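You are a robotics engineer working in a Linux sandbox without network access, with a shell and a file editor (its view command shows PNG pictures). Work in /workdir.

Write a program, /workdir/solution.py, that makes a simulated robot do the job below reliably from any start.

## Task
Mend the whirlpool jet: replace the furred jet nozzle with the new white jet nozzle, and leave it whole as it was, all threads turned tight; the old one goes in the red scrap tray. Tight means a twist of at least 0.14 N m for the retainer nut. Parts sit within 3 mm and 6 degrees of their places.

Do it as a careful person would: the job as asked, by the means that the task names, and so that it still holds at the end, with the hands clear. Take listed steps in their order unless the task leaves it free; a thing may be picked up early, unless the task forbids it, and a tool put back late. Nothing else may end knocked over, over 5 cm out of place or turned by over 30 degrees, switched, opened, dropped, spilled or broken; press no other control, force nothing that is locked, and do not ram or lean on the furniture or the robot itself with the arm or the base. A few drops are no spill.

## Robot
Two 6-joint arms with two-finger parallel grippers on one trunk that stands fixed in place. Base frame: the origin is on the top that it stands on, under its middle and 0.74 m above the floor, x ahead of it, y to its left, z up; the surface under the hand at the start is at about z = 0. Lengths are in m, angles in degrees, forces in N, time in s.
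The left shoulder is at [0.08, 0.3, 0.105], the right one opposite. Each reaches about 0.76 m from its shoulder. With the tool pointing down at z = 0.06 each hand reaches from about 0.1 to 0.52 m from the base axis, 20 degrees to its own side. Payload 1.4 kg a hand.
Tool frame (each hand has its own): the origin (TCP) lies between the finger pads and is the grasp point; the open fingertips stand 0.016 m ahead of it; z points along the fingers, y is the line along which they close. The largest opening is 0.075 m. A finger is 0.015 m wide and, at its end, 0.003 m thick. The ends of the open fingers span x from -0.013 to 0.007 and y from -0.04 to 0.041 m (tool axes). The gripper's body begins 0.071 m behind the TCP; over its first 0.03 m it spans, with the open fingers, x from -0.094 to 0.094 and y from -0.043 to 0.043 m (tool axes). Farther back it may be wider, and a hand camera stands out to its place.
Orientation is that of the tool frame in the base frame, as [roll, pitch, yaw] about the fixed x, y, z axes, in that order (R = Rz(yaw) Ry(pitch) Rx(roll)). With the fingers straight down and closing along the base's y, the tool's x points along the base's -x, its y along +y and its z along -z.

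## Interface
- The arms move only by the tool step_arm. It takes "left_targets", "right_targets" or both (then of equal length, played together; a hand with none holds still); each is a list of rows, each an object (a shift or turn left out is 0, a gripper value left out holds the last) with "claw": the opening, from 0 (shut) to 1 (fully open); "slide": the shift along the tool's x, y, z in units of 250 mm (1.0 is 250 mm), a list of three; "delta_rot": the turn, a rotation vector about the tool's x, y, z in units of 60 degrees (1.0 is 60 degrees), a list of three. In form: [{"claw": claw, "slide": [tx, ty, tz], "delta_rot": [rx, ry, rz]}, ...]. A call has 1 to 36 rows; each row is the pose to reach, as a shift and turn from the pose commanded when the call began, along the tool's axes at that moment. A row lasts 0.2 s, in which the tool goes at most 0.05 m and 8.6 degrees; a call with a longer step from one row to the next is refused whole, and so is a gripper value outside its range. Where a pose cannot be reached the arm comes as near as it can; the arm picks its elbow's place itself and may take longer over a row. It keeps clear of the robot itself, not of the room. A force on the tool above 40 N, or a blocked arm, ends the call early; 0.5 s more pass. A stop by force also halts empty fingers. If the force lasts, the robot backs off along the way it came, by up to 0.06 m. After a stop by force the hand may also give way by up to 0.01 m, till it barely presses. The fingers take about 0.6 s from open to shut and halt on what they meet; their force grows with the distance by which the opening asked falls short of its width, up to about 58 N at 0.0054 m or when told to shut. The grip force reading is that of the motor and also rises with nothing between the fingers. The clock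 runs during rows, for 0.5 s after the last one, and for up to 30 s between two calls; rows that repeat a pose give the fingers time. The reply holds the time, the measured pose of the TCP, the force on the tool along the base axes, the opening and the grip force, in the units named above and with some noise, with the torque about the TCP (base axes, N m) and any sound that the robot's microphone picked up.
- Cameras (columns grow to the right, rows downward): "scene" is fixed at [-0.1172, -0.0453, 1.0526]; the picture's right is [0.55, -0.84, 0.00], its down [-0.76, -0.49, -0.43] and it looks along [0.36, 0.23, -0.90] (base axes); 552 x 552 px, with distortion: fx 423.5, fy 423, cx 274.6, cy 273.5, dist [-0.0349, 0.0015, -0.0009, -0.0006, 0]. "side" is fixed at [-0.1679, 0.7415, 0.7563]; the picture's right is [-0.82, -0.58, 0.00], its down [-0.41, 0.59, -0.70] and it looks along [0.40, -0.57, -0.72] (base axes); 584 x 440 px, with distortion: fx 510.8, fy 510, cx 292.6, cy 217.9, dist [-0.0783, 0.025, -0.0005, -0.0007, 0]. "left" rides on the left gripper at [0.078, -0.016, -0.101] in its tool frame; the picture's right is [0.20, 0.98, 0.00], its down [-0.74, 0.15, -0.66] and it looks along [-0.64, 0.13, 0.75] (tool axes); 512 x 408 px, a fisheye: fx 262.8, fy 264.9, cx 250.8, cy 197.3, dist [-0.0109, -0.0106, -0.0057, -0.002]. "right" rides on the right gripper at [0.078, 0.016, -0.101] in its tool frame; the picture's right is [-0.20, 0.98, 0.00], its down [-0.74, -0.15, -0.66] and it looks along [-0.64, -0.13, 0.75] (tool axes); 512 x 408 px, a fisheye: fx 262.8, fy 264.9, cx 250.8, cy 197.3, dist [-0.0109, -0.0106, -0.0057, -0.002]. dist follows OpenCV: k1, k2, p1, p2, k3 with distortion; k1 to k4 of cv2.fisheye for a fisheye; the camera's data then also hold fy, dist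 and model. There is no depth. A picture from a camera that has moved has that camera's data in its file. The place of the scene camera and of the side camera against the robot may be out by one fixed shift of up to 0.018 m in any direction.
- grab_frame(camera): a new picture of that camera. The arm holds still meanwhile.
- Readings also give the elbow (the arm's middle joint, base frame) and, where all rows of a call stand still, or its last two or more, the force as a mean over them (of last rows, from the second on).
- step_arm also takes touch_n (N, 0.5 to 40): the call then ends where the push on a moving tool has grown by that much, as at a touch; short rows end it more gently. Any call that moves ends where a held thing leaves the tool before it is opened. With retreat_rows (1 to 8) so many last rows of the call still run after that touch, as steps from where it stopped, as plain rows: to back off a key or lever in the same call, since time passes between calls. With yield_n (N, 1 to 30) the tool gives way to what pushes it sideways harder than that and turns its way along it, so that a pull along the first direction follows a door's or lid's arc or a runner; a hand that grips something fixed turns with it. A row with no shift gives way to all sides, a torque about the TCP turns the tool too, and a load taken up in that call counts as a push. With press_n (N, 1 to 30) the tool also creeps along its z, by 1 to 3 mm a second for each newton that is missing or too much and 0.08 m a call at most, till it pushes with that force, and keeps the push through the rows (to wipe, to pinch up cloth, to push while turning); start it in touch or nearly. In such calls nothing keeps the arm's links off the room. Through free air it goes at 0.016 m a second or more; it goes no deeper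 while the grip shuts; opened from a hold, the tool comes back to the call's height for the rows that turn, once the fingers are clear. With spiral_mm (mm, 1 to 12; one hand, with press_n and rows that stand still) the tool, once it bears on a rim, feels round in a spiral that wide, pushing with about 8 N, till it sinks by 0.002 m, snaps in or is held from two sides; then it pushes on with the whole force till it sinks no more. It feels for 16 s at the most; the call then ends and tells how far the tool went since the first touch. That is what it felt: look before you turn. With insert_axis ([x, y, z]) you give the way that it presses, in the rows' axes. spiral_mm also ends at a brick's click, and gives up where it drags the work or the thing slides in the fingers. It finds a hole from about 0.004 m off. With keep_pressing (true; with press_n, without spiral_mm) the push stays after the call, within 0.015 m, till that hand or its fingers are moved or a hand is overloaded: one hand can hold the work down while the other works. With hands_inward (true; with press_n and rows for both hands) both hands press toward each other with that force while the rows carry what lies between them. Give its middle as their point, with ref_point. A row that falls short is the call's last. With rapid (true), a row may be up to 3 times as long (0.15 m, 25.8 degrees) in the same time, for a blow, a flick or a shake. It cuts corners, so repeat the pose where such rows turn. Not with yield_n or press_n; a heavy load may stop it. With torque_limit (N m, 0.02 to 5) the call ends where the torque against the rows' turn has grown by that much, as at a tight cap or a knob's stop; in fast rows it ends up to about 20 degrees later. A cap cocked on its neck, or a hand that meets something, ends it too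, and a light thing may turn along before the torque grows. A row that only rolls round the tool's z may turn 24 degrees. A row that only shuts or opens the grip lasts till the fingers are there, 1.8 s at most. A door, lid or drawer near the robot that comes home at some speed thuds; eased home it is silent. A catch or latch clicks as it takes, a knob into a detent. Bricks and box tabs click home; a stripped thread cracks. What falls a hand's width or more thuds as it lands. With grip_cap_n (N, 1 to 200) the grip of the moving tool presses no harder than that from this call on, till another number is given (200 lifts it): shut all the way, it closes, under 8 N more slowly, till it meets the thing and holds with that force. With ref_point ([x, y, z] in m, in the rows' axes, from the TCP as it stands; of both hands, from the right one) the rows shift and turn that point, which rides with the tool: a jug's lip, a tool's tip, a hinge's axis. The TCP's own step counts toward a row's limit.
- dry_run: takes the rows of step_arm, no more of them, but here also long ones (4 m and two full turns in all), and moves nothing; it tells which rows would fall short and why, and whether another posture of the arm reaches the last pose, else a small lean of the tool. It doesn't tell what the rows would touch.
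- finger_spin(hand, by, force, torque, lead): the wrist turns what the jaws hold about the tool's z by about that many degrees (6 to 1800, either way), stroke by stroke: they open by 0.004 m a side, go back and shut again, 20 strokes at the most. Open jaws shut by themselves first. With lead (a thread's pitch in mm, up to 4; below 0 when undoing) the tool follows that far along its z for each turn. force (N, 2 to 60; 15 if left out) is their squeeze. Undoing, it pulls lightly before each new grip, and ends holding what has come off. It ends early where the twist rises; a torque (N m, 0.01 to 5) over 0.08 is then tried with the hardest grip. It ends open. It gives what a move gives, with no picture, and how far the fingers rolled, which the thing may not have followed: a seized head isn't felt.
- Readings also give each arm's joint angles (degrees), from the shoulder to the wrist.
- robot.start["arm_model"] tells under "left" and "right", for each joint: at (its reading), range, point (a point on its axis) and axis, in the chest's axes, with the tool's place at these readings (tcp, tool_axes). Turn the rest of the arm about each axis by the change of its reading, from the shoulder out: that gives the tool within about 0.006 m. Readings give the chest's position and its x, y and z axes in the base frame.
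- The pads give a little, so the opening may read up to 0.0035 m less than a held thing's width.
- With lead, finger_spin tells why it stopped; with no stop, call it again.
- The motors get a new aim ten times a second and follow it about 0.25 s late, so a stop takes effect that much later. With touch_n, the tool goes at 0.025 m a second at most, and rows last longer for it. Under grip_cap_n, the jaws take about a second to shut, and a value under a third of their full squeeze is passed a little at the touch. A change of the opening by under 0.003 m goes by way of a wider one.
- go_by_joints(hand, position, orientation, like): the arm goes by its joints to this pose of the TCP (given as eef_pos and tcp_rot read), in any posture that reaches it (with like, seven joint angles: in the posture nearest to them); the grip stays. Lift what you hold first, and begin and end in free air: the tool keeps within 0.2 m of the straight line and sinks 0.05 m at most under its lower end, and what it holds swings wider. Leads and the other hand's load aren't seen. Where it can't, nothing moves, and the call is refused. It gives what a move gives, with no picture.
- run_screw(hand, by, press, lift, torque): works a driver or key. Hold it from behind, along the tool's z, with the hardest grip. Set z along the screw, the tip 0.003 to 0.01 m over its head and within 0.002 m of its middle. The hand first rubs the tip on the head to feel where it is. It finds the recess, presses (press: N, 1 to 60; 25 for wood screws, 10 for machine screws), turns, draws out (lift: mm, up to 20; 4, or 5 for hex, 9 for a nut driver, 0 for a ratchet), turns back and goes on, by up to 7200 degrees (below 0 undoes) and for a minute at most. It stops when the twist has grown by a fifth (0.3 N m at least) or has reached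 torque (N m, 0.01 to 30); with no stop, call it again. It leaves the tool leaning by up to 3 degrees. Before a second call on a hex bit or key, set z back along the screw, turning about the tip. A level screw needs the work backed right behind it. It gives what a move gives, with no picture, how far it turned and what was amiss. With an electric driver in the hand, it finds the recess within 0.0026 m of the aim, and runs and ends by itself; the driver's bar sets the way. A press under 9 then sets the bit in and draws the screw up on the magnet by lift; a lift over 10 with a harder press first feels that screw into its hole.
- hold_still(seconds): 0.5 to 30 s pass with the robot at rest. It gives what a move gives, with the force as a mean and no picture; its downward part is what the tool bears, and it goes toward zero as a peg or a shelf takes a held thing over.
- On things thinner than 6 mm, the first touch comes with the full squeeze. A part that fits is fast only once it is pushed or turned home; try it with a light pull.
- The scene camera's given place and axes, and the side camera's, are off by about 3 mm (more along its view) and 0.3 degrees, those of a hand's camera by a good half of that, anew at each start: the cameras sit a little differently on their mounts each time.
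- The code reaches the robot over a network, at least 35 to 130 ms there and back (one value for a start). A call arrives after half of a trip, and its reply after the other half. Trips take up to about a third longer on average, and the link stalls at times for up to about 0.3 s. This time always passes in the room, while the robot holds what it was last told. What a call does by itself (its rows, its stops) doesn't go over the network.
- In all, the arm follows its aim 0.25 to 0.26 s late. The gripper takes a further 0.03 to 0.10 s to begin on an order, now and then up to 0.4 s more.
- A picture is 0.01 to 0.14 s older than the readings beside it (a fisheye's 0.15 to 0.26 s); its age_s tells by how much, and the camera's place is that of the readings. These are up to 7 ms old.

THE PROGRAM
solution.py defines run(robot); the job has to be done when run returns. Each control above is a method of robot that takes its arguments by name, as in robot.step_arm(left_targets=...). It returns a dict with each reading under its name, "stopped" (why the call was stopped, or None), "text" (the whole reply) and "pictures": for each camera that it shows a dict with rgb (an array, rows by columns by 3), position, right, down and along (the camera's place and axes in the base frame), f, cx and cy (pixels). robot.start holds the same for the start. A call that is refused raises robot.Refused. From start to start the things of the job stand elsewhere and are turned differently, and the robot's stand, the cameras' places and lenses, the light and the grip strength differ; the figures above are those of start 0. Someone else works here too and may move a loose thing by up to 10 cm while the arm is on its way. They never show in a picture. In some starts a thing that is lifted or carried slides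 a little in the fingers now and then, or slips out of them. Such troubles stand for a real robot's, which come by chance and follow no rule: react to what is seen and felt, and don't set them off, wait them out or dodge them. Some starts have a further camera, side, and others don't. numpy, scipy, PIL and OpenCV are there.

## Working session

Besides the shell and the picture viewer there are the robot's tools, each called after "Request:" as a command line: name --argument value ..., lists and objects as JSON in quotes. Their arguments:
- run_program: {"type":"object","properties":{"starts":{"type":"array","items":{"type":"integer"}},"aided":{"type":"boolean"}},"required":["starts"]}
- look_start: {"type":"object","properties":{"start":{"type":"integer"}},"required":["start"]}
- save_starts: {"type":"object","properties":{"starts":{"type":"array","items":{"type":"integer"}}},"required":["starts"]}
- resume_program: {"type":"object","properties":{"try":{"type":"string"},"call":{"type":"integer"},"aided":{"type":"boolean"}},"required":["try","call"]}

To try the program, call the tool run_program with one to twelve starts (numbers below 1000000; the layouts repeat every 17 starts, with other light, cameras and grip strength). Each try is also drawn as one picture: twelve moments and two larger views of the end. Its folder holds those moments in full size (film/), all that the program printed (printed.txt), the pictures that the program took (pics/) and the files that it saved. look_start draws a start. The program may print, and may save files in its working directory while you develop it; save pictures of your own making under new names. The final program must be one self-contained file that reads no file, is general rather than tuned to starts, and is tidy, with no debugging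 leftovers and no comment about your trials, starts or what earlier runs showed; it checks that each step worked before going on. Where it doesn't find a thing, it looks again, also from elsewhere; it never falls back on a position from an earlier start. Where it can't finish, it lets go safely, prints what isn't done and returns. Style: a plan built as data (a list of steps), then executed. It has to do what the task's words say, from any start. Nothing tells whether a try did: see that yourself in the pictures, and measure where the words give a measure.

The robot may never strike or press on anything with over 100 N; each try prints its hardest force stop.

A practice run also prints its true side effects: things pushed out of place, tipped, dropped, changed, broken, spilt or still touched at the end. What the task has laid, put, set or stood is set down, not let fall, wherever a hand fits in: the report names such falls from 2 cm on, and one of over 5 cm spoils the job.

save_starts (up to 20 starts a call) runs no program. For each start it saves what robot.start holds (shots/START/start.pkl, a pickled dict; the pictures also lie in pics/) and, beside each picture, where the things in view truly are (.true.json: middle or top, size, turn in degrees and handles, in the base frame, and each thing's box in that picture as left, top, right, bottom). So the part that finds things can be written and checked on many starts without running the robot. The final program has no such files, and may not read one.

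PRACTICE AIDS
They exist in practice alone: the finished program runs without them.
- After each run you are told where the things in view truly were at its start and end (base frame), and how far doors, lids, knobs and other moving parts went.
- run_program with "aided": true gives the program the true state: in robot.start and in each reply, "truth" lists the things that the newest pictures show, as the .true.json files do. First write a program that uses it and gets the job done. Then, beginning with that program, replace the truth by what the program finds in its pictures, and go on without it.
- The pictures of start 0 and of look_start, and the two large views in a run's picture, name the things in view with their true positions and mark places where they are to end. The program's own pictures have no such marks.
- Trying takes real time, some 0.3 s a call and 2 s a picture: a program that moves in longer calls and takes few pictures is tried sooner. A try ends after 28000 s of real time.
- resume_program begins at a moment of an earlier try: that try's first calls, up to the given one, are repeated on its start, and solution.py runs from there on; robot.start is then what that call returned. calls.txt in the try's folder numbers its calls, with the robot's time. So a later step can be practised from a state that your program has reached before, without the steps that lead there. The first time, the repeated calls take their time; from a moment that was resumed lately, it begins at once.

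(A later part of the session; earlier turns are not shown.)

```bash
cd /workdir; cat src/p4_arm.py
```

```text
# ---------------------------------------------------------------- the arm

FINGER = millimetres((15.5, -6.5, 7, 3), (-8, -23, 8, 6.5), (-40, -46, 11, 22), (-62, -82, 11, 26))  # z, x, x, thickness
FINGER_EDGE = np.array(millimetres((7, 6.3, -7.7), (7, 2.3, 14.8), (6, 0, 15), (-6.2, 0, 14.5), (-28, 0, -15)))
PALM = millimetres((-94, 11), (-45, 45), (-100, -66))
WRIST = millimetres((-89, 1), (-45, 45), (-240, -100))
PAD = 10 * MM           # the pads hold a part this far ahead of the TCP
FULL_OPENING = 75 * MM


def finger_pieces(opening):
    """The convex pieces of both fingers, as points on their surface."""
    pieces = []
    for side in (-1, 1):
        for near, far in zip(FINGER[:-1], FINGER[1:]):
            pieces.append(np.array([[x, side * (opening / 2 + y), z]
                                    for z, back, front, thickness in np.linspace(near, far, 5)
                                    for x in np.linspace(back, front, 4) for y in (0, thickness)]))
    return pieces


def finger_outline(opening):
    return joined([polyline((FINGER_EDGE + opening / 2 * Y) * [1, side, 1], 1.5 * MM) for side in (-1, 1)])


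def box_points(box):
    return grid(*[np.linspace(low, high, 5) for low, high in box])


class Chain:
    """Kinematics of the six joints of one arm."""

    JOINTS = [0, 1, 3, 4, 5, 6]

    def __init__(self, start, hand):
        model, chest = start['arm_model'][hand], np.array(start['chest position'])
        self.home, self.limits, self.points, self.axes = (
            np.array(model[key], float)[self.JOINTS] for key in ('at', 'range', 'point', 'axis'))
        self.points, self.axes = self.points + chest, unit(self.axes)
        self.tool = frame(model['tcp'] + chest, Rotation.from_matrix(np.array(model['tool_axes']).T).as_matrix())
        self.base = self.points[0] * [1, 1, 0]

    def links(self, joints):
        """The tool's pose, and a point and the direction of each joint's axis."""
        pose, points, axes = np.eye(4), [], []
        for point, axis, angle in zip(self.points, self.axes, joints - self.home):
            points.append(apply(pose, point))
            axes.append(pose[:3, :3] @ axis)
            rotation = turn(axis * angle)
            pose = pose @ frame(point - rotation @ point, rotation)
        return pose @ self.tool, np.array(points), np.array(axes)

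    def pose(self, joints):
        return self.links(joints)[0]

    def solve(self, goal, near=None):
        if near is None:
            near = self.home.copy()
            near[0] += self.axes[0, 2] * wrapped(heading(goal[:3, 3] - self.base) - heading(self.tool[:3, 3] - self.base))
        joints = np.array(near, float)
        for _ in range(50):
            pose, points, axes = self.links(joints)
            jacobian = np.r_[np.cross(axes, pose[:3, 3] - points).T, axes.T]
            miss = difference(pose, goal) * np.repeat([MM, np.pi / 180], 3)
            step = np.degrees(np.linalg.solve(jacobian.T @ jacobian + 1e-6 * np.eye(6), jacobian.T @ miss))
            joints += step / max(1, abs(step).max() / 20)
            if abs(step).max() < 1e-3:
                break
        return joints


class Arm:
    """One arm: its moves, with the joints' friction and the errors of their readings allowed for."""

    FRICTION = np.array([0.18, 0.8, 0.88, 0.38, 0.6, 0.6])     # by about so much a joint stays short of its aim
    SLOWNESS = np.array([0, 0, 0, 0.8, 0.8, 0.8])               # by so many rows the wrist trails the other joints
    FINEST = np.array([0.09, 0.15, 0.08, 0.3, 0.35, 0.6])        # smaller corrections of a joint are not tried
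    REST = 4                                                    # rows that the joints need to come to rest
    LIMIT_MARGIN = 2.0
    MOST_ROWS = 24

    def __init__(self, robot, hand):
        self.robot, self.hand = robot, hand
        self.chain = Chain(robot.start, hand)
        self.offsets = np.zeros(6)
        self.joints = self.chain.home
        self.friction, self.sag = self.FRICTION.copy(), np.zeros(6)
        self.sounds = []
        self.read(robot.start)
        self.aim = self.joints.copy()
        self.opening = FULL_OPENING
        self.mount = inverse(self.pose) @ View.given_pose(robot.start['pictures'][hand])

    def read(self, reply):
        self.reply = reply
        rotation = Rotation.from_euler('xyz', reply[self.hand + '_tcp_rot'], degrees=True).as_matrix()
        self.joints = self.chain.solve(frame(reply[self.hand + '_eef_pos'], rotation), self.joints)
        self.width = reply[self.hand + '_grip_width']
        self.sounds += [reply['heard']] if reply.get('heard') else []

    @property
    def pose(self):
        return self.chain.pose(self.joints + self.offsets)

    @property
    def twist(self):
        return self.reply[self.hand + '_torque'][2]

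    def bearing(self, place):
        return heading(place - self.chain.base)

    def joints_for(self, pose, near=None):
        return self.chain.solve(pose, None if near is None else near + self.offsets) - self.offsets

    def within_reach(self, pose):
        joints, (low, high) = self.joints_for(pose), self.chain.limits.T
        return (np.all((joints > low + self.LIMIT_MARGIN) & (joints < high - self.LIMIT_MARGIN))
                and abs(difference(self.chain.pose(joints + self.offsets), pose)).max() < 0.5)

    def eased(self, pose):
        """The pose, leaned as far as it takes to keep the wrist off its stop."""
        for _ in range(6):
            joints = self.joints_for(pose)
            excess = joints[3] - (self.chain.limits[3, 1] - self.LIMIT_MARGIN - 0.5)
            if excess < 0.1:
                break
            axis = self.chain.links(joints + self.offsets)[2][3]
            pose = frame(pose[:3, 3], turn(-0.7 * excess * axis) @ pose[:3, :3])
        return pose

    def rows(self, path):
        back = inverse(self.chain.pose(self.aim))
        steps = [back @ self.chain.pose(joints) for joints in path]
        return [{'claw': self.opening / FULL_OPENING, 'slide': (step[:3, 3] / 0.25).tolist(),
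                 'delta_rot': (turn_of(step) / 60).tolist()} for step in steps]

    def keeps_off_itself(self, *poses):
        """Can the arm go from each of these poses to the next without meeting the robot?"""
        stations = [self.joints_for(pose) for pose in poses]
        path = [stations[0]] + [joints for a, b in zip(stations[:-1], stations[1:]) for joints in np.linspace(a, b, 7)[1:]]
        lead_in = np.linspace(self.aim, stations[0], 5)[1:-1]
        text = self.robot.dry_run(**{self.hand + '_targets': self.rows([*lead_in, *path])})['text']
        short = re.search(r'fall short: row ([\d, ]+)', text)
        return not short or max(map(int, re.findall(r'\d+', short[1]))) <= len(lead_in)

    def play(self, path, **options):
        """Aim the joints along a path. Returns why the robot stopped early, if it did."""
        low, high = self.chain.limits.T
        fine = [self.aim]
        for joints in np.clip(path, low + 0.2, high - 0.2):
            step = difference(self.chain.pose(fine[-1]), self.chain.pose(joints))
            fine += list(np.linspace(fine[-1], joints, 2 + int(max(length(step[:3]) / 45, length(step[3:]) / 8.2)))[1:])
        for piece in np.array_split(fine[1:], -(-(len(fine) - 1) // self.MOST_ROWS)):
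            self.read(self.robot.step_arm(**{self.hand + '_targets': self.rows(piece)}, **options))
            stopped = self.reply['stopped'] or ('out of reach' in self.reply['text'] and 'the arm cannot reach there')
            if stopped:
                self.aim = self.joints.copy()
                return stopped
            self.aim = piece[-1]
        return None

    def follow(self, path, free=True, rest=True, **options):
        """Take the joints along a path, each aimed ahead by what holds it back."""
        before = self.joints
        steps = np.diff([before, *path], axis=0)
        sides = np.sign(steps) * (abs(steps) * len(path) > self.FINEST)
        aims = path + sides * self.friction + self.sag
        stopped = self.play([*(aims + steps * self.SLOWNESS), *[aims[-1]] * (self.REST if rest else 1)], **options)
        if free and rest and not stopped:
            self.learn_friction(sides[-1], (self.joints - before) * sides[-1])
        return stopped

    def learn_friction(self, sides, ways):
        """Joints that have moved freely show how far they stay short of their aims."""
        error = (self.aim - self.joints - sides * self.friction - self.sag) * (sides != 0)
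        astray = (abs(error) > 0.7) & (ways > 0.2)
        self.aim = self.aim - error * astray
        error = np.clip(error, -0.4, 0.4) * (~astray & (ways < 3))
        self.sag = np.clip(self.sag + 0.25 * error, -0.8, 0.8)
        self.friction = np.clip(self.friction + 0.12 * error * sides, 0.5 * self.FRICTION, 1.6 * self.FRICTION)

    def through(self, poses, **options):
        """Take the tool through these poses. A wrist joint that would hardly move stays, and the others make up for it."""
        path = [self.joints]
        for pose in poses:
            path.append(self.joints_for(pose, path[-1]))
        drift = np.array(path[1:]) - self.joints
        idle = (abs(drift).max(0) < self.FINEST) & (np.arange(6) >= 3)
        levers = self.levers()
        drift[:, :3] += np.linalg.solve(levers[:, :3], levers[:, idle] @ drift[:, idle].T).T
        return self.follow(self.joints + drift * ~idle, **options)

    def levers(self):
        """How far the tool goes for one degree of each joint."""
        pose, points, axes = self.chain.links(self.joints + self.offsets)
        return np.radians(np.cross(axes, pose[:3, 3] - points).T)

    def line(self, goal, pace=25 * MM, **options):
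        """Go straight to a pose, by pace in each row."""
        now = self.pose
        way = difference(now, goal)
        count = 1 + int(max(length(way[:3]) * MM / pace, length(way[3:]) / 7))
        return self.through([frame(now[:3, 3] + share * way[:3] * MM, turn(share * way[3:]) @ now[:3, :3])
                             for share in np.arange(1, count + 1) / count], **options)

    def settle(self, goal, tolerance, tries=3):
        """Correct the tool's pose till it is that close to the goal; its height counts less."""
        for _ in range(tries):
            miss = difference(self.pose, goal)
            if length(miss[:3] * [1, 1, 0.5]) * MM < tolerance and length(miss[3:5]) < 0.8:
                break
            self.through([goal])

    def relax(self):
        """Stop pushing on what the hand touches."""
        self.play([self.joints + self.sag] * 2)

    def set_fingers(self, opening, rows=3, **options):
        self.opening = opening
        self.play([self.aim] * rows, **options)

    def surface(self, opening):
        """Points on the hand, in the tool's frame."""
        camera = self.mount[:3, 3] + box_points([(-16 * MM, 16 * MM)] * 3)[::4]
        stalk = np.linspace(self.mount[:3, 3], [0, 0, -0.11], 5)
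        return np.vstack([*finger_pieces(opening), box_points(PALM), box_points(WRIST), camera, stalk])

    def look(self):
        """A picture of the hand's camera, with the hand masked."""
        picture = self.robot.grab_frame(camera=self.hand)['pictures'][self.hand]
        view, pose = View(picture, self.pose @ self.mount), self.pose
        for piece in [*finger_pieces(self.width), box_points(PALM), box_points(WRIST)]:
            view.hide(apply(pose, piece), 4)
        return view

    def hide_in(self, view):
        """Mask this arm in a picture of a fixed camera."""
        pose, points, _ = self.chain.links(self.joints + self.offsets)
        ball = 45 * MM * np.vstack([circle(1, 0, 12)[0], Z, -Z])
        knuckles = [self.chain.base, *points[1:4], apply(pose, np.mean(WRIST, axis=1))]
        for a, b in zip(knuckles[:-1], knuckles[1:]):
            view.hide(np.vstack([a + ball, b + ball]), 1)
        view.hide(apply(pose, self.surface(self.width)), 2)

    def find_fingers(self, view):
        """How far the fingers show from where the camera's mount puts them, in the tool's frame; None if unclear."""
        bare = View(view.lens, self.mount)
        outline = finger_outline(FULL_OPENING)
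        shifts = grid(span(5 * MM, 0.5 * MM), span(5 * MM, 0.5 * MM), span(4 * MM, MM))
        rough = frame(shifts[bare.edge_scores(*outline, shifts).argmax()])
        pose, share = bare.fit(lambda eye: outline, rough, np.array([2, 2, 2, 0.2, 0.2, 0.2]))
        return pose[:3, 3] if share > 0.7 else None
```

```bash
cd /workdir; cat src/p5_job.py
```

```text
# ---------------------------------------------------------------- knowing where things are

ROOMY = 18 * MM             # more clearance than this is no better
SURVEY_HEIGHT = 0.16
ELBOW_ROOM = 0.19           # this far from its base the arm can turn its hand any way
BENCH = grid(np.arange(0.04, 0.52, 4 * MM), np.arange(-0.6, 0.6, 4 * MM), [0.0])


class Workplace:
    """The robot at the bench: what it knows of the things there, and how it looks and moves among them."""

    def __init__(self, robot):
        self.robot = robot
        self.arms = [Arm(robot, hand) for hand in ('left', 'right')]
        self.fixed_cameras = {name: np.zeros(3) for name in ('scene', 'side') if name in robot.start['pictures']}
        self.table = Table()
        self.jet = None                     # the middle of the plate's top, as last seen
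        self.level_jet = None               # the same, over all the survey's views
        self.tray = None
        self.fitted = [FURRED, NUT, RING]   # the parts on the jet
        self.places = {}                    # the poses of the loose parts
        self.held = None
        self.in_hand = None                 # the held part's pose in the tool's frame

    # ---- obstacles

    def blocks(self, without=None):
        blocks = [Block.round(np.zeros(3), 25 * MM, 1.0)]
        blocks += [Block.round(arm.chain.base, 45 * MM, 0.05 if without == 'robot' else 0.2) for arm in self.arms]
        if self.jet is not None:
            blocks += [Block(self.jet, PLATE_HALF, PLATE_TOP), Block(self.jet, BOARD_HALF, BOARD_TOP)]
            blocks += self.stack() if without != 'stack' else []
        if self.tray is not None and without != 'tray':
            blocks.append(Block(self.tray, TRAY_HALF, TRAY_RIM))
        for part, pose in self.places.items():
            if part != without:
                hull = apply(pose, part.hull)
                blocks.append(Block.round(hull.mean(0), length((hull - hull.mean(0))[:, :2]).max(), hull[:, 2].max()))
        return blocks

    def stack(self):
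        middle = self.jet[:3, 3]
        return [Block.round(middle, BOSS_RADIUS, PLATE_TOP + BOSS_HEIGHT)] + [
            Block.round(middle, part.radius, PLATE_TOP + part.seat + part.height) for part in self.fitted]

    def clearance(self, points, without=None):
        """Least distance from the points (last axis but one) to what stands on the table; what is unknown counts less."""
        known = np.min([block.distance(points).min(-1) for block in self.blocks(without)], axis=0)
        unknown = self.table.distance(points).min(-1)
        return np.minimum(known, np.where(unknown < 0, 0.3 * unknown, unknown) + 3 * MM)

    def in_sight(self, eye, points, without=None):
        rays = points[:, None] + np.linspace(0.04, 0.7, 24)[:, None] * (eye - points)[:, None]
        return np.min([block.distance(rays).min(-1) for block in self.blocks(without)], axis=0) > 0

    def body(self, opening=None):
        """Points on the hand and on what it holds, in the tool's frame."""
        points = self.arm.surface(self.arm.width if opening is None else opening)
        return points if self.held is None else np.vstack([points, apply(self.in_hand, self.held.hull[::3])])

    # ---- moving

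    def choose(self, options, merits, rise=0.0):
        """The best of these tool poses that the arm can take, and leave upward."""
        for index in np.argsort(-np.asarray(merits)):
            pose = options[index]
            above = self.arm.eased(shifted(pose, rise * Z))
            if self.arm.within_reach(pose) and self.arm.within_reach(above) and self.arm.keeps_off_itself(above, pose):
                return index
        raise Trouble('the arm cannot reach there')

    def travel(self, goal, pace=25 * MM):
        """Up as far as needed, across, and down to a pose."""
        arm = self.arm
        goal = arm.eased(goal)
        stations = self.route([arm.pose, goal])
        if min(length((pose[:3, 3] - arm.chain.base)[:2]) for pose in stations) < ELBOW_ROOM and not arm.keeps_off_itself(*stations):
            stations = self.route([arm.pose, self.outward(arm.pose), self.outward(goal), goal])
        if stations[0][2, 3] - arm.pose[2, 3] > 3 * MM:
            self.expect(arm.line(stations[0], pace))
        for station in stations[1:]:
            target, way = arm.joints_for(station), difference(arm.pose, station)
            count = 1 + int(max(length(way[:3]) * MM / pace, abs(target - arm.joints).max() / 7, length(way[3:]) / 7))
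            self.expect(arm.follow(np.linspace(arm.joints, target, count + 1)[1:]))
        if stations[-1][2, 3] - goal[2, 3] > 3 * MM:
            self.expect(arm.line(goal, pace))

    def outward(self, pose):
        """The pose moved away from the arm's base to where the hand can turn freely."""
        away = (pose[:3, 3] - self.arm.chain.base) * [1, 1, 0]
        return shifted(pose, max(0, ELBOW_ROOM - length(away)) * unit(away))

    def route(self, poses):
        """The poses raised to the least common height at which the way between them is clear."""
        arm, body, routes = self.arm, self.body(), []
        lowest = max(pose[2, 3] for pose in poses)
        for height in np.arange(lowest, max(lowest + MM, 0.25), 8 * MM):
            stations = [arm.eased(shifted(pose, (height - pose[2, 3]) * Z)) for pose in poses]
            joints = [arm.joints_for(pose) for pose in stations]
            path = np.vstack([np.linspace(a, b, 16) for a, b in zip(joints[:-1], joints[1:])])
            points = np.array([apply(arm.chain.pose(step + arm.offsets), body) for step in path])
            room = min(self.clearance(points, 'robot').min(), points[..., 2].min() - 32 * MM, 10 * MM)
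            routes.append((room - 0.02 * height, stations))
            if room >= 10 * MM:
                break
        return max(routes, key=lambda route: route[0])[1]

    def expect(self, stopped):
        """Check that a move ran to its end and that nothing was lost on the way."""
        if self.held is not None and self.arm.width < self.held.width - 6 * MM:
            part, self.held = self.held, None
            if part not in self.fitted:
                self.places[part] = frame((self.arm.pose @ self.in_hand)[:3, 3] * [1, 1, 0])
            raise Trouble(f'the {part.name} slipped out of the fingers')
        if stopped:
            raise Trouble(stopped)

    def rise(self, height, pace=12 * MM):
        self.expect(self.arm.line(self.arm.eased(shifted(self.arm.pose, height * Z)), pace))

    # ---- looking

    def look(self):
        """A picture of the hand's camera in which the hand and what it holds are masked."""
        view = self.arm.look()
        if self.held is not None:
            hand_only = view.clear.copy()
            self.see_held(view)
            view.clear = hand_only
            view.hide(apply(self.arm.pose @ self.in_hand, self.held.hull), 4)
        return view

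    def see_held(self, view):
        pose, share = fit_part(view, self.held, self.arm.pose @ self.in_hand, (8 * MM, MM, 8 * MM), (4, 0.6, 4, 0.6, 4))
        if share > 0.45:
            self.in_hand = inverse(self.arm.pose) @ pose
        return share

    def fixed_views(self, pictures=None):
        views = []
        for name, shift in self.fixed_cameras.items():
            picture = (pictures or self.robot.grab_frame(camera=name)['pictures'])[name]
            view = View(picture, shifted(View.given_pose(picture), shift))
            for arm in self.arms:
                arm.hide_in(view)
            views.append(view)
        return views

    def see_jet(self, view):
        """Take the jet's pose from a picture of the hand's camera."""
        masked = view.copy()
        for block in self.stack():
            masked.hide(block.hull)
        pose, share = fit_plate(masked, self.jet)
        if share < 0.7:
            pose, share = find_plate(masked, self.jet[:3, 3])
        if share < 0.7:
            raise Trouble('the jet does not show clearly')
        self.jet = pose

    def on_jet(self, height, yaw=0.0, jet=None):
        """A frame on the jet's axis, at this height over the plate and turned by yaw from the arm's bearing."""
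        jet = self.jet if jet is None else jet
        return frame(apply(jet, height * Z), aligning(Z, jet[:3, 2]) @ turn((self.arm.bearing(jet[:3, 3]) + yaw) * Z))

    def see_fitted(self, view, part):
        """How far (mm) the part stands above its seat, how far off the axis (mm) and how tilted; None if not there."""
        seat = self.on_jet(part.seat)
        pose, share = fit_part(view, part, shifted(seat, 3 * MM * Z), (3 * MM, 3 * MM, 6 * MM), (1, 1, 4, 1.5, 1.5))
        miss = inverse(seat) @ pose
        return (miss[2, 3] / MM, length(miss[:2, 3]) / MM, angle_between(miss[:3, 2], Z)) if share > 0.4 else None

    def see_tray(self, views):
        fits = [find_rectangle(view, view.red, TRAY_HALF, 0.7 * TRAY_RIM, BENCH) for view in views]
        pose, score = max(fits, key=lambda fit: fit[1])
        if score > 0.6:
            self.tray = pose
        return score > 0.6

    def without_things(self, view, without=None):
        masked = view.copy()
        for block in self.blocks(without)[3:]:
            masked.hide(block.hull, 2)
        return masked

    def likely_places(self, part, views):
        """Places where the part may stand, the likeliest first."""
        places = patch(self.arm.chain.base, 0.5, 2.5 * MM)
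        places = places[(places[:, 0] > 0) & (self.table.read(self.table.to_unknown, places) > -25 * MM)]
        sightings, maps = [], []
        for view in views:
            view = self.without_things(view, part) if part != FURRED else view
            near = length((places - view.eye)[:, :2]) < 1.3 * view.eye[2]
            scores = np.zeros(len(places))
            scores[near] = part_scores(view, part, np.eye(3), places[near])
            maps.append((view, scores.copy()))
            for _ in range(3):
                if scores.max() > 0.4:
                    sightings.append(places[scores.argmax()])
                    scores[length(places - sightings[-1]) < 25 * MM] = 0
        merits = []
        for place in sightings:
            close = length(places - place) < 12 * MM
            votes = [scores[close].max() for view, scores in maps
                     if view.sees(place + part.hull).mean() > 0.8 and length((place - view.eye)[:2]) < 1.3 * view.eye[2]]
            merits.append((sum(votes) + 0.45) / (len(votes) + 1))
        ranked = []
        for index in np.argsort(-np.array(merits)):
            if all(length(sightings[index] - place) > 25 * MM for place, _ in ranked):
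                ranked.append((sightings[index], merits[index]))
        return ranked

    def see_loose(self, view, part, reach):
        """Find the part within reach of its last known place."""
        guess = self.places[part]
        if not self.in_sight(view.eye, apply(guess, part.hull[::4]) + 2 * MM * Z, part).all():
            view = view.copy()
            view.hide(Block(self.jet, PLATE_HALF, PLATE_TOP).hull, 2)
        places = patch(guess[:3, 3], reach, 1.5 * MM)
        scores = part_scores(view, part, guess[:3, :3], places, 2)
        if scores.max() < 0.3:
            return False
        pose, share = fit_part(view, part, frame(places[scores.argmax()], guess[:3, :3]), (3 * MM, 3 * MM, 3 * MM),
                               (4, 4, 2.5, 1, 1))
        if share > 0.5:
            self.places[part] = frame(pose[:3, 3], guess[:3, :3])
        return share > 0.5
```

```bash
cd /workdir; cat src/p6_steps.py; for f in dev/mk.sh dev/trace.py dev/harness.py dev/lib.py dev/lg.sh dev/tr.sh; do echo "--- $f"; cat $f; done
```

```text
# ---------------------------------------------------------------- the steps

YAWS = np.arange(-120, 121, 10)
STROKE = 95                 # the hand turns the nut from so far on one side to so far on the other
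PITCH = 2.1 * MM
SNUG, TIGHT = 0.13, 0.42    # N m; the second is a reading, which includes the wrist's friction


def grip_pose(part, lean=0.0):
    """The tool's pose in the frame of the part that it holds."""
    return frame(part.grasp * Z, turn(lean * Y) @ downward(0)) @ frame(-PAD * Z)


class Job(Workplace):
    """The steps of the job. Each checks its own result and raises Trouble if it may have to be done again."""

    # ---- survey

    def find_jet(self):
        pictures, refuted = self.robot.start['pictures'], []
        for swing in (-35, 30, -55, 45, -20, 15):
            views, pictures = self.fixed_views(pictures), None
            places = BENCH[np.all([length(BENCH - place) > 0.08 for place in refuted], axis=0)] if refuted else BENCH
            guess, score = max((find_rectangle(view, view.pale, PLATE_HALF, PLATE_TOP, places) for view in views),
                               key=lambda fit: fit[1])
            self.arm = arm = min(self.arms, key=lambda arm: length(arm.chain.base - guess[:3, 3]))
            self.table = Table()
            self.table.learn(views[0])
            if score < 0.6:
                self.travel(frame(arm.chain.base + turn(swing * Z) @ (0.18 * X) + SURVEY_HEIGHT * Z, downward(swing)))
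                continue
            self.travel(frame(guess[:3, 3] * [1, 1, 0] + SURVEY_HEIGHT * Z, downward(arm.bearing(guess[:3, 3]))))
            view = arm.look()
            masked = view.copy()
            masked.hide(apply(guess, RING.hull), 0)
            pose, share = find_plate(masked, guess[:3, 3])
            if share > 0.6 and fit_part(view, RING, pose, (3 * MM,) * 3, (2, 2, 2, 1, 1))[1] > 0.45:
                self.jet = pose
                return
            refuted.append(guess[:3, 3] * [1, 1, 0])
        raise Trouble('the jet was not found')

    def survey(self):
        """Look at the jet from several sides: that tells the arm's own errors and shows the table round about."""
        arm, shots = self.arm, []
        middle = self.jet[:3, 3] * [1, 1, 0]
        outward = unit(middle - arm.chain.base)
        for yaw, shift, height in [(85, 0, 0.15), (0, 0.02, 0.16), (-85, 0, 0.15), (-40, 0, 0.13), (40, 0, 0.13)]:
            self.travel(frame(middle + shift * outward + height * Z, downward(arm.bearing(middle) + yaw)))
            view = arm.look()
            self.see_jet(view)
            shots.append((view, arm.joints, inverse(view.pose) @ self.jet))
            if len(shots) in (1, 3):
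                shots[-1] += (self.fixed_views(),)
        shifts = [shift for shift in (arm.find_fingers(shot[0]) for shot in shots) if shift is not None]
        if shifts:
            arm.mount = shifted(arm.mount, -np.median(shifts, axis=0))

        def level(guess):
            return frame([*guess[6:8] * MM, PLATE_TOP], turn(guess[8] * Z))

        def misses(guess):
            off = [difference(level(guess), arm.chain.pose(shot[1] + guess[:6]) @ arm.mount @ shot[2]) for shot in shots]
            return np.r_[(np.array(off) / [1, 1, 0.6, 0.4, 0.4, 0.4]).ravel(), guess[:6] / [0.3, 1, 1, 2, 2, 2]]

        best = least_squares(misses, np.r_[arm.offsets, middle[:2] / MM, heading(self.jet[:3, 0])], loss='soft_l1').x
        arm.offsets, self.jet, self.level_jet = best[:6], level(best), level(best)
        views = []
        for view, joints, *_ in shots:
            view.pose = arm.chain.pose(joints + arm.offsets) @ arm.mount
            views.append(view)
        for index, name in enumerate(self.fixed_cameras):
            pair = [shot[3][index] for shot in shots if len(shot) > 3]
            pose, score = max((find_rectangle(view, view.pale, PLATE_HALF, PLATE_TOP, patch(middle, 40 * MM, 2 * MM))
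                               for view in pair), key=lambda fit: fit[1])
            shift = self.jet[:3, 3] - pose[:3, 3] if score > 0.5 and name == 'scene' else np.zeros(3)
            self.fixed_cameras[name] = self.fixed_cameras[name] + shift
            for view in pair:
                view.pose = shifted(view.pose, shift)
            views += pair if name == 'scene' else []
        self.see_tray(views)
        self.table = Table()
        for view in views:
            self.table.learn(self.without_things(view))
        ranked = self.likely_places(WHITE, views)
        if ranked:
            self.places[WHITE] = frame(ranked[0][0])

    # ---- gripping and letting go

    def close_on(self, part, pose):
        """Shut the fingers on the part, which has this pose."""
        self.arm.set_fingers(0.0, 5, grip_cap_n=part.squeeze)
        if abs(self.arm.width - part.width) > 3.5 * MM:
            self.arm.set_fingers(part.opening)
            raise Trouble(f'the fingers did not close on the {part.name}')
        self.held, self.in_hand = part, inverse(self.arm.pose) @ pose

    def let_go(self):
        part, self.held = self.held, None
        self.arm.relax()
        self.arm.set_fingers(part.opening)

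    def lower(self, goal, most=14 * MM):
        """Lower the held part toward where the tool has this pose, till it bears. Returns how far above it stops."""
        arm = self.arm
        aim = arm.pose[2, 3] - goal[2, 3]
        while True:
            aim = max(aim - 5 * MM, -most)
            self.expect(arm.line(shifted(goal, aim * Z), 2.5 * MM, free=False))
            above = arm.pose[2, 3] - goal[2, 3]
            if above - aim > 2.8 * MM or aim <= -most:
                return above

    def insert(self, height, yaw, slack):
        """Lower the held part on the jet's axis till its foot is at about this height; wiggle it where it catches."""
        goal = self.on_jet(height, yaw) @ inverse(self.in_hand)
        for radius in (2 * MM, 3.5 * MM, 5 * MM, None):
            above = self.lower(goal, 5 * MM)
            if above < slack:
                return
            if radius:
                round_about = circle(radius, above - 4 * MM, 12)[0]
                self.expect(self.arm.through([shifted(goal, shift) for shift in [*round_about, *round_about[:3]]], free=False))
        raise Trouble(f'the {self.held.name} does not go into its place')

    # ---- taking the jet apart

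    def grip_fitted(self, part, yaw=0.0):
        arm = self.arm
        arm.opening = part.opening
        clear = part.seat + part.height - part.grasp + 14 * MM
        self.travel(self.on_jet(clear, yaw) @ grip_pose(part))
        view = self.look()
        self.see_jet(view)
        seen = self.see_fitted(view, part)
        rise = np.clip(seen[0] * MM, 0, 10 * MM) if seen and part == NUT else 0
        pose = self.on_jet(part.seat + rise, yaw)
        self.expect(arm.line(pose @ grip_pose(part), 8 * MM))
        arm.settle(pose @ grip_pose(part), MM, 3)
        self.close_on(part, pose)

    def lift_off(self, part):
        """Draw the held part up off the jet."""
        below = [other for other in self.fitted if other != part]
        top = max([BOSS_HEIGHT] + [other.seat + other.height for other in below])
        goal = self.on_jet(top + 12 * MM, heading((self.arm.pose @ self.in_hand)[:3, 0]) - self.arm.bearing(self.jet[:3, 3]))
        self.expect(self.arm.line(goal @ inverse(self.in_hand), 4 * MM))
        self.fitted = below

    def pull_off(self, part):
        if part in self.fitted:
            self.grip_fitted(part)
            self.lift_off(part)

    def stroke(self, start, end, foot, climb, step=6.5, **options):
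        """Turn the tool about the jet's axis, from yaw to yaw, as if it held the nut with its foot that high."""
        shares = np.linspace(0, 1, 2 + int(abs(end - start) / step))[1:]
        return self.arm.through([self.on_jet(foot + share * climb, start + share * (end - start), self.level_jet)
                                 @ grip_pose(NUT) for share in shares], **options)

    def nut_pose(self):
        """Yaw and height over the plate of a nut in the hand's usual grip."""
        pose = self.arm.pose @ inverse(grip_pose(NUT))
        return wrapped(heading(pose[:3, 0]) - self.arm.bearing(self.level_jet[:3, 3])), pose[2, 3] - PLATE_TOP

    def regrip(self, yaw, foot):
        arm = self.arm
        self.let_go()
        self.expect(self.stroke(self.nut_pose()[0], yaw, foot, 0, 7.5))
        pose = self.on_jet(foot, yaw, self.level_jet)
        arm.settle(pose @ grip_pose(NUT), 1.5 * MM, 2)
        self.close_on(NUT, pose)

    def unscrew(self, part):
        if part not in self.fitted:
            return
        self.grip_fitted(part, -STROKE)
        foot, climb = self.nut_pose()[1], PITCH * 2 * STROKE / 360
        for _ in range(14):
            self.expect(self.stroke(self.nut_pose()[0], STROKE, self.nut_pose()[1], climb, free=False))
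            before = self.arm.pose
            self.expect(self.arm.line(shifted(before, 7 * MM * Z), 4 * MM, free=False))
            if self.arm.pose[2, 3] - before[2, 3] > 4.5 * MM:
                self.lift_off(part)
                return
            foot = min(foot + climb, part.seat + 8 * MM)
            self.regrip(-STROKE, foot)
        raise Trouble('the nut does not come off')

    # ---- loose parts

    def set_down(self, part, options, merits, without=None):
        """Stand the held part in the best of these poses."""
        arm = self.arm
        tools = [pose @ inverse(self.in_hand) for pose in options]
        body = arm.surface(part.opening)
        room = self.clearance(np.array([apply(tool, body) for tool in tools]), without)
        pose = options[self.choose(tools, merits + np.minimum(room, ROOMY), 0.08)]
        self.travel(shifted(pose, 25 * MM * Z) @ inverse(self.in_hand))
        self.look()
        self.expect(arm.line(shifted(pose, 6 * MM * Z) @ inverse(self.in_hand), 8 * MM))
        self.lower(pose @ inverse(self.in_hand))
        self.places[part] = frame((arm.pose @ self.in_hand)[:3, 3])
        self.let_go()
        self.rise(part.height + 15 * MM)

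    def put_aside(self, part):
        self.fetch(part)
        arm = self.arm
        spots = patch(self.jet[:3, 3] * [1, 1, 0], 0.26, 12 * MM)
        reach = length(spots - arm.chain.base)
        room = np.minimum(self.table.read(self.table.to_doubtful, spots) + 15 * MM,
                          np.min([block.distance(spots) for block in self.blocks()], axis=0))
        merits = (np.minimum(room, 80 * MM) - 0.1 * length(spots - self.jet[:3, 3])
                  - np.maximum(0, np.maximum(0.17 - reach, reach - 0.28)))
        best = np.argsort(-merits)[:12]
        yaws = np.arange(-60, 61, 30)
        self.set_down(part, [frame(spot, turn((arm.bearing(spot) + yaw) * Z)) for spot in spots[best] for yaw in yaws],
                      (merits[best, None] - 5e-5 * abs(yaws)).ravel())
        if not self.see_loose(self.look(), part, 15 * MM):
            print(f'the {part.name} does not show where it was put')

    def scrap(self, part):
        self.fetch(part)
        arm = self.arm
        for _ in range(3):
            if self.tray is None:
                raise Trouble('the tray was not found')
            before = self.tray[:3, 3] * [1, 1, 0]
            tools = [frame(before + 0.09 * Z, turn((arm.bearing(before) + yaw) * Z)) @ inverse(self.in_hand) for yaw in YAWS]
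            body = self.body()
            room = self.clearance(np.array([apply(tool, body) for tool in tools]))
            self.travel(tools[self.choose(tools, np.minimum(room, ROOMY) - 5e-5 * abs(YAWS))])
            if self.see_tray([self.look()]) and length(self.tray[:2, 3] - before[:2]) < 30 * MM:
                break
        middle = self.tray[:3, 3] * [1, 1, 0] + TRAY_FLOOR * Z
        self.set_down(part, [frame(middle, turn((arm.bearing(middle) + yaw) * Z)) for yaw in YAWS], -5e-5 * abs(YAWS), 'tray')
        self.see_loose(self.look(), part, 15 * MM)

    def plan_grip(self, part):
        """The part's pose, turned about its axis to suit the hand, and the tool's pose in its frame."""
        arm, place = self.arm, self.places[part][:3, 3]
        ways = grid(YAWS, [0, -12, 12, -24, 24])
        poses = [frame(place, turn((arm.bearing(place) + yaw) * Z)) for yaw, _ in ways]
        tools = [pose @ grip_pose(part, lean) for pose, (_, lean) in zip(poses, ways)]
        body = arm.surface(part.opening)
        room = np.min([self.clearance(np.array([apply(tool, body) + rise * Z for tool in tools]), part)
                       for rise in (0, 20 * MM, 40 * MM)], axis=0)
        best = self.choose(tools, np.minimum(room, ROOMY) - abs(ways) @ [3e-5, 2e-4], 0.06)
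        return poses[best], grip_pose(part, ways[best, 1])

    def look_at(self, part, near):
        """Take the hand's camera to a clear view of the part's place, with the tool turned as near this pose as may be."""
        arm, place = self.arm, self.places[part][:3, 3]
        tools = [frame(place * [1, 1, 0] + height * Z, downward(arm.bearing(place) + yaw)) @ frame(-back * X)
                 for yaw in YAWS[::2] for back in (0, 30 * MM) for height in (0.085, 0.11)]
        body, marks = self.body(part.opening), apply(self.places[part], part.hull[::5]) + 2 * MM * Z
        merits = [min(self.clearance(apply(tool, body)), ROOMY) - 0.05 * tool[2, 3]
                  + 0.03 * self.in_sight(apply(tool, arm.mount[:3, 3]), marks, part).mean()
                  - 5e-5 * length(difference(tool, near)[3:]) - 0.05 * length(tool[:2, 3] - place[:2]) for tool in tools]
        tools = [arm.eased(tool) for tool in tools]
        self.travel(tools[self.choose(tools, merits)])
        return self.look()

    def confirm(self, part):
        """Look closely whether the part stands at or near its supposed place."""
        for _ in range(2):
            pose, grip = self.plan_grip(part)
            view = self.look_at(part, pose @ grip)
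            if self.see_loose(view, part, 20 * MM):
                return True
            if not self.see_loose(view, part, 0.13):
                break
        return False

    def locate(self, part):
        """Make sure of a loose part's place; if it is not where it was, look about for it."""
        if part in self.places and self.confirm(part):
            return
        arm, refuted = self.arm, []
        last = self.places.pop(part, self.jet)[:3, 3]
        for swing in (0, -35, 35, -70, 70):
            bearing = np.clip(arm.bearing(last) + swing, -100, 80)
            self.travel(frame(arm.chain.base + turn(bearing * Z) @ (0.24 * X) + SURVEY_HEIGHT * Z, downward(bearing)))
            for place, merit in self.likely_places(part, [self.look(), self.fixed_views()[0]])[:3]:
                if merit > 0.47 and all(length(place - other) > 20 * MM for other in refuted):
                    self.places[part] = frame(place)
                    if self.confirm(part):
                        return
                    refuted.append(self.places.pop(part)[:3, 3])
        raise Trouble(f'the {part.name} was not found')

    def fetch(self, part):
        """Have the part in the hand."""
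        if self.held == part:
            return
        arm = self.arm
        arm.opening = part.opening
        self.locate(part)
        pose, grip = self.plan_grip(part)
        self.travel(shifted(pose @ grip, (part.height - part.grasp + 14 * MM) * Z), 15 * MM)
        if not self.see_loose(self.look(), part, 10 * MM):
            raise Trouble(f'the {part.name} is not where it was')
        pose = frame(self.places[part][:3, 3], pose[:3, :3])
        arm.settle(shifted(pose @ grip, (part.height - part.grasp + 14 * MM) * Z), 2 * MM, 2)
        self.expect(arm.line(pose @ grip, 6 * MM))
        arm.settle(pose @ grip, MM, 3)
        self.close_on(part, pose)
        del self.places[part]
        self.rise(30 * MM, 8 * MM)

    # ---- putting the jet together

    def line_up(self, height, yaw, tolerance):
        """Bring the held part onto the jet's axis, its foot that high over the plate, by eye."""
        for _ in range(5):
            self.see_jet(self.look())
            goal = self.on_jet(height, yaw) @ inverse(self.in_hand)
            miss = difference(self.arm.pose @ self.in_hand, self.on_jet(height, yaw))
            if length(miss[:2]) * MM < tolerance and abs(miss[2]) < 2.5 and length(miss[3:5]) < 1.2:
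                break
            self.arm.settle(goal, 0.5 * MM, 3)
            self.expect(None)

    def bring(self, part, yaw, entry):
        """Carry the part over the jet and down to just above where it enters."""
        self.fetch(part)
        top = max([BOSS_HEIGHT] + [other.seat + other.height for other in self.fitted])
        self.travel(self.on_jet(top + 14 * MM, yaw) @ inverse(self.in_hand))
        self.line_up(top + 14 * MM, yaw, 3 * MM)
        self.expect(self.arm.line(self.on_jet(entry + 4 * MM, yaw) @ inverse(self.in_hand), 5 * MM))
        self.line_up(entry + 4 * MM, yaw, 0.8 * MM)

    def inspect(self, part):
        self.rise(max(0.115 - self.arm.pose[2, 3], 20 * MM))
        view = self.look()
        self.see_jet(view)
        return self.see_fitted(view, part)

    def seat(self, part):
        self.bring(part, 0, BOSS_HEIGHT)
        self.insert(part.seat, 0, 4 * MM)
        self.let_go()
        self.fitted.append(part)
        self.inspect(part)

    def tighten(self):
        """Turn the nut on slowly. True once it stands against the full twist."""
        yaw, height = self.nut_pose()
        if not self.stroke(yaw, yaw - 30, height, 0, 1.2, free=False, torque_limit=2 * SNUG):
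            return False
        yaw, height = self.nut_pose()
        for step in np.arange(1, 14) * 1.5:
            self.expect(self.stroke(yaw - step, yaw - step, height, 0, free=False))
            if self.arm.twist > TIGHT:
                return True
        return False

    def screw_on(self, part):
        if part in self.fitted:
            self.grip_fitted(part, STROKE)
        else:
            self.bring(part, STROKE, BOSS_HEIGHT + 8 * MM)
            self.insert(part.seat + 6 * MM, STROKE, 5 * MM)
            self.fitted.append(part)
        foot, sink = part.seat + 6.5 * MM, PITCH * 2 * STROKE / 360
        for _ in range(14):
            yaw, height = self.nut_pose()
            if self.stroke(yaw, -STROKE, height - 3 * MM, -sink, free=False, torque_limit=SNUG):
                if self.nut_pose()[0] < 45 - STROKE:
                    self.regrip(20, foot)
                if self.tighten():
                    break
            else:
                foot = max(foot - sink, part.seat)
            self.regrip(STROKE, foot)
        else:
            raise Trouble('the nut does not get tight')
        self.let_go()
        self.inspect(part)

    def snap_on(self, part):
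        arm = self.arm
        self.bring(part, 0, NUT.seat + NUT.height)
        self.insert(3 * MM, 0, 5 * MM)
        self.fitted.append(part)
        arm.sounds.clear()
        home = self.on_jet(part.seat) @ inverse(self.in_hand)
        for depth in np.arange(8, 25, 4) * MM:
            self.expect(arm.through([shifted(home, -depth * Z)] * 2, free=False))
            if arm.sounds:
                break
        self.let_go()
        self.inspect(part)

    # ---- after trouble, and at the end

    def back_off(self):
        """Get the hand out of whatever it was doing."""
        if self.held in self.fitted:
            self.let_go()
        self.arm.relax()
        self.arm.line(self.arm.eased(shifted(self.arm.pose, max(0, 0.135 - self.arm.pose[2, 3]) * Z)), 12 * MM)

    def stand_clear(self):
        self.arm.opening = FULL_OPENING
        self.rise(max(0, SURVEY_HEIGHT - self.arm.pose[2, 3]))


# ---------------------------------------------------------------- the plan

ATTEMPTS = 3

PLAN = [
    ('find the jet', Job.find_jet),
    ('survey the bench', Job.survey),
    ('pull the trim ring off', Job.pull_off, RING),
    ('put the trim ring aside', Job.put_aside, RING),
    ('unscrew the retainer nut', Job.unscrew, NUT),
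    ('put the retainer nut aside', Job.put_aside, NUT),
    ('take the furred nozzle out', Job.pull_off, FURRED),
    ('put the furred nozzle in the scrap tray', Job.scrap, FURRED),
    ('seat the white nozzle', Job.seat, WHITE),
    ('screw the retainer nut on tight', Job.screw_on, NUT),
    ('snap the trim ring on', Job.snap_on, RING),
    ('stand clear', Job.stand_clear),
]


def attempt(job, title, step, *parts):
    for _ in range(ATTEMPTS):
        try:
            step(job, *parts)
            return True
        except (Trouble, job.robot.Refused) as trouble:
            print(f'{title}: {trouble}')
            job.back_off()
    return False


def run(robot):
    job = Job(robot)
    for index, entry in enumerate(PLAN):
        if not attempt(job, *entry):
            print('not done: ' + '; '.join(title for title, *_ in PLAN[index:]))
            return
--- dev/mk.sh
#!/bin/bash
# usage: mk.sh RESUME [extra files]
r=${1:-None}; shift; cd /workdir/dev; { cat ../src/p*.py "$@"; cat trace.py; echo "RESUME=$r"; cat harness.py; } > ../solution.py; python3 -m py_compile ../solution.py
--- dev/trace.py

# ---- development tracing ----
np.set_printoptions(precision=1,suppress=True,linewidth=220)
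_SHORT={'white jet nozzle':'W','chrome trim ring':'R','furred jet nozzle':'F','retainer nut':'N','red scrap tray':'T','seat ring':'S'}
def _fmt(x):
    if isinstance(x,Part): return x.name
    if isinstance(x,View): return 'view'
    if isinstance(x,np.ndarray) and x.shape==(4,4): return '<%s z%s y%.0f>'%(x[:3,3]*1000,np.degrees(x[:2,2]),heading(x[:3,0]))
    if isinstance(x,np.ndarray): return str(x*1000) if x.size<=3 else '..'
    if isinstance(x,(float,np.floating)): return '%.3g'%x
    if isinstance(x,(tuple,list)): return '('+', '.join(_fmt(y) for y in x[:5])+')'
    return str(x)
def _wrap(owner,name,before=False,after=None,args=True):
    f=owner[name] if isinstance(owner,dict) else getattr(owner,name)
    def g(*a,**k):
        b=a if isinstance(owner,dict) else a[1:]
        if before: print('==',name,_fmt(b) if args else '')
        r=f(*a,**k)
        if after: after(name,a,k,r)
        return r
    if isinstance(owner,dict): owner[name]=g
    else: setattr(owner,name,g)
def _play(n,a,k,r):
    s=a[0]; o=s.reply; h=s.hand
    ex=[l for l in o['text'].split('\n') if not l.startswith(('t:','left_','right_','chest','left joints','right joints'))]
    print('  mv t%.0f n%d'%(o['t'],len(a[1])),_fmt(s.pose),'lag',a[1][-1]-s.joints,'F',np.array(o.get(h+'_mean force',o[h+'_force'])),'Tz %.2f w %.1f'%(o[h+'_torque'][2],o[h+'_grip_width']*1000),ex or '')
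def _truth(n,a,k,r):
    o=REC.calls[-1][2]
    print('  look',' '.join('%s%s/%.0f/%.0f'%(_SHORT[t['name']],np.round(np.array(t['centre'])*1000).astype(int),t['yaw'],t['tilt']) for t in o.get('truth',[]) if t['name'] in _SHORT))
_res=lambda n,a,k,r: print('  ',n,_fmt([x for x in a if isinstance(x,Part)]),'->',_fmt(r))
_wrap(Arm,'play',after=_play); _wrap(Arm,'look',after=_truth); _wrap(Arm,'find_fingers',after=_res)
for _n in ['fit_part','find_plate']: _wrap(globals(),_n,after=_res)
_wrap(Workplace,'see_jet',after=lambda n,a,k,r:print('   jet',_fmt(a[0].jet),'held',_fmt(inverse(a[0].jet)@a[0].arm.pose@a[0].in_hand) if a[0].held else ''))
_wrap(Workplace,'see_held',after=lambda n,a,k,r:print('   in_hand',_fmt(a[0].in_hand)))
_wrap(Workplace,'see_tray',after=lambda n,a,k,r:print('   tray',r,_fmt(a[0].tray)))
_wrap(Arm,'keeps_off_itself',after=lambda n,a,k,r:r or print('   DRY',REC.calls[-1][2]['text'][:150]))
for _n in ['see_fitted','likely_places']: _wrap(Workplace,_n,after=_res)
for _n in ['lower','plan_grip','tighten','confirm']: _wrap(Job,_n,after=_res)
def _step(t,f):
    def g(job,*p):
        global JOB
        JOB=job; print('=====',t); r=f(job,*p)
        if 'survey' in t: print('   offsets',job.arm.offsets,'jet',_fmt(job.jet),'mount',_fmt(job.arm.mount),job.fixed_cameras)
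        return r
    return g
PLAN=[(s[0],_step(s[0],s[1]),*s[2:]) for s in PLAN]
--- dev/harness.py

# ---- development harness ----
import pickle as _pk, sys as _sys, traceback as _tb
class _Rec:
    def __init__(s,robot,past):
        s.robot=robot; s.Refused=robot.Refused; s.past=past; s.calls=[past[0] if past else ('start',{},robot.start)]; s.start=s.calls[0][2]
    def __getattr__(s,name):
        def f(**kw):
            i=len(s.calls)
            if i<len(s.past):
                if s.past[i][0]!=name: raise RuntimeError('replay differs at %d: %s %s'%(i,name,s.past[i][0]))
                o=s.past[i][2]
            else: o=getattr(s.robot,name)(**kw)
            s.calls.append((name,kw,o)); return o
        return f
_run=run
def run(robot):
    global REC
    past=_pk.load(open('/workdir/runs/%s/calls.pkl'%RESUME[0],'rb'))[:RESUME[1]+1] if RESUME else []
    REC=r=_Rec(robot,past); out=_sys.stdout; f=open('log.txt','w',buffering=1)
    class W:
        new=True
        def write(s,t):
            if s.new and t: f.write('[%d] '%(len(r.calls)-1))
            f.write(t); s.new=t.endswith('\n')
        def flush(s): pass
    _sys.stdout=W()
    try: _run(r)
    except Exception: _tb.print_exc(file=f); _tb.print_exc(limit=-2,file=out)
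    finally:
        _sys.stdout=out; f.close(); _pk.dump(r.calls,open('calls.pkl','wb'))
--- dev/lib.py
import sys,pickle,json,glob,time,os
for f in sorted(glob.glob('/workdir/src/p*.py')): exec(compile(open(f).read(),f,'exec'))
np.set_printoptions(precision=2,suppress=True,linewidth=190)
sys.path.insert(0,'/workdir/dev'); from mont import mont
class Fake:
    def __init__(s,st): s.start=st
def shot(k):
    st=pickle.load(open(f'/workdir/shots/{k}/start.pkl','rb')); T={}
    for cam in ['scene','side','left','right']:
        f=f'/workdir/shots/{k}/pics/000_{cam}.true.json'
        if os.path.exists(f):
            j=json.load(open(f)); j=j if isinstance(j,list) else [v for v in j.values() if isinstance(v,list)][0]
            for t in j: T[t['name']]=t
    return st,T
--- dev/lg.sh
#!/bin/bash
# lg.sh run from to
awk -F'[][]' -v n=${2:-0} -v m=${3:-99999} '$2+0>=n && $2+0<=m || $2==""' /workdir/runs/${1%/}/log.txt | sed "s/'//g; s/  */ /g; s/, /,/g; s/\[ /[/g; s/ \]/]/g; s/\. / /g; s/\.\]/]/g"
--- dev/tr.sh
#!/bin/bash
for d in /workdir/runs/$1_*; do echo "## $(basename $d)"; grep -E '^\[[0-9]+\] [a-z]|Error' $d/log.txt | cut -c1-${2:-130}; done
```

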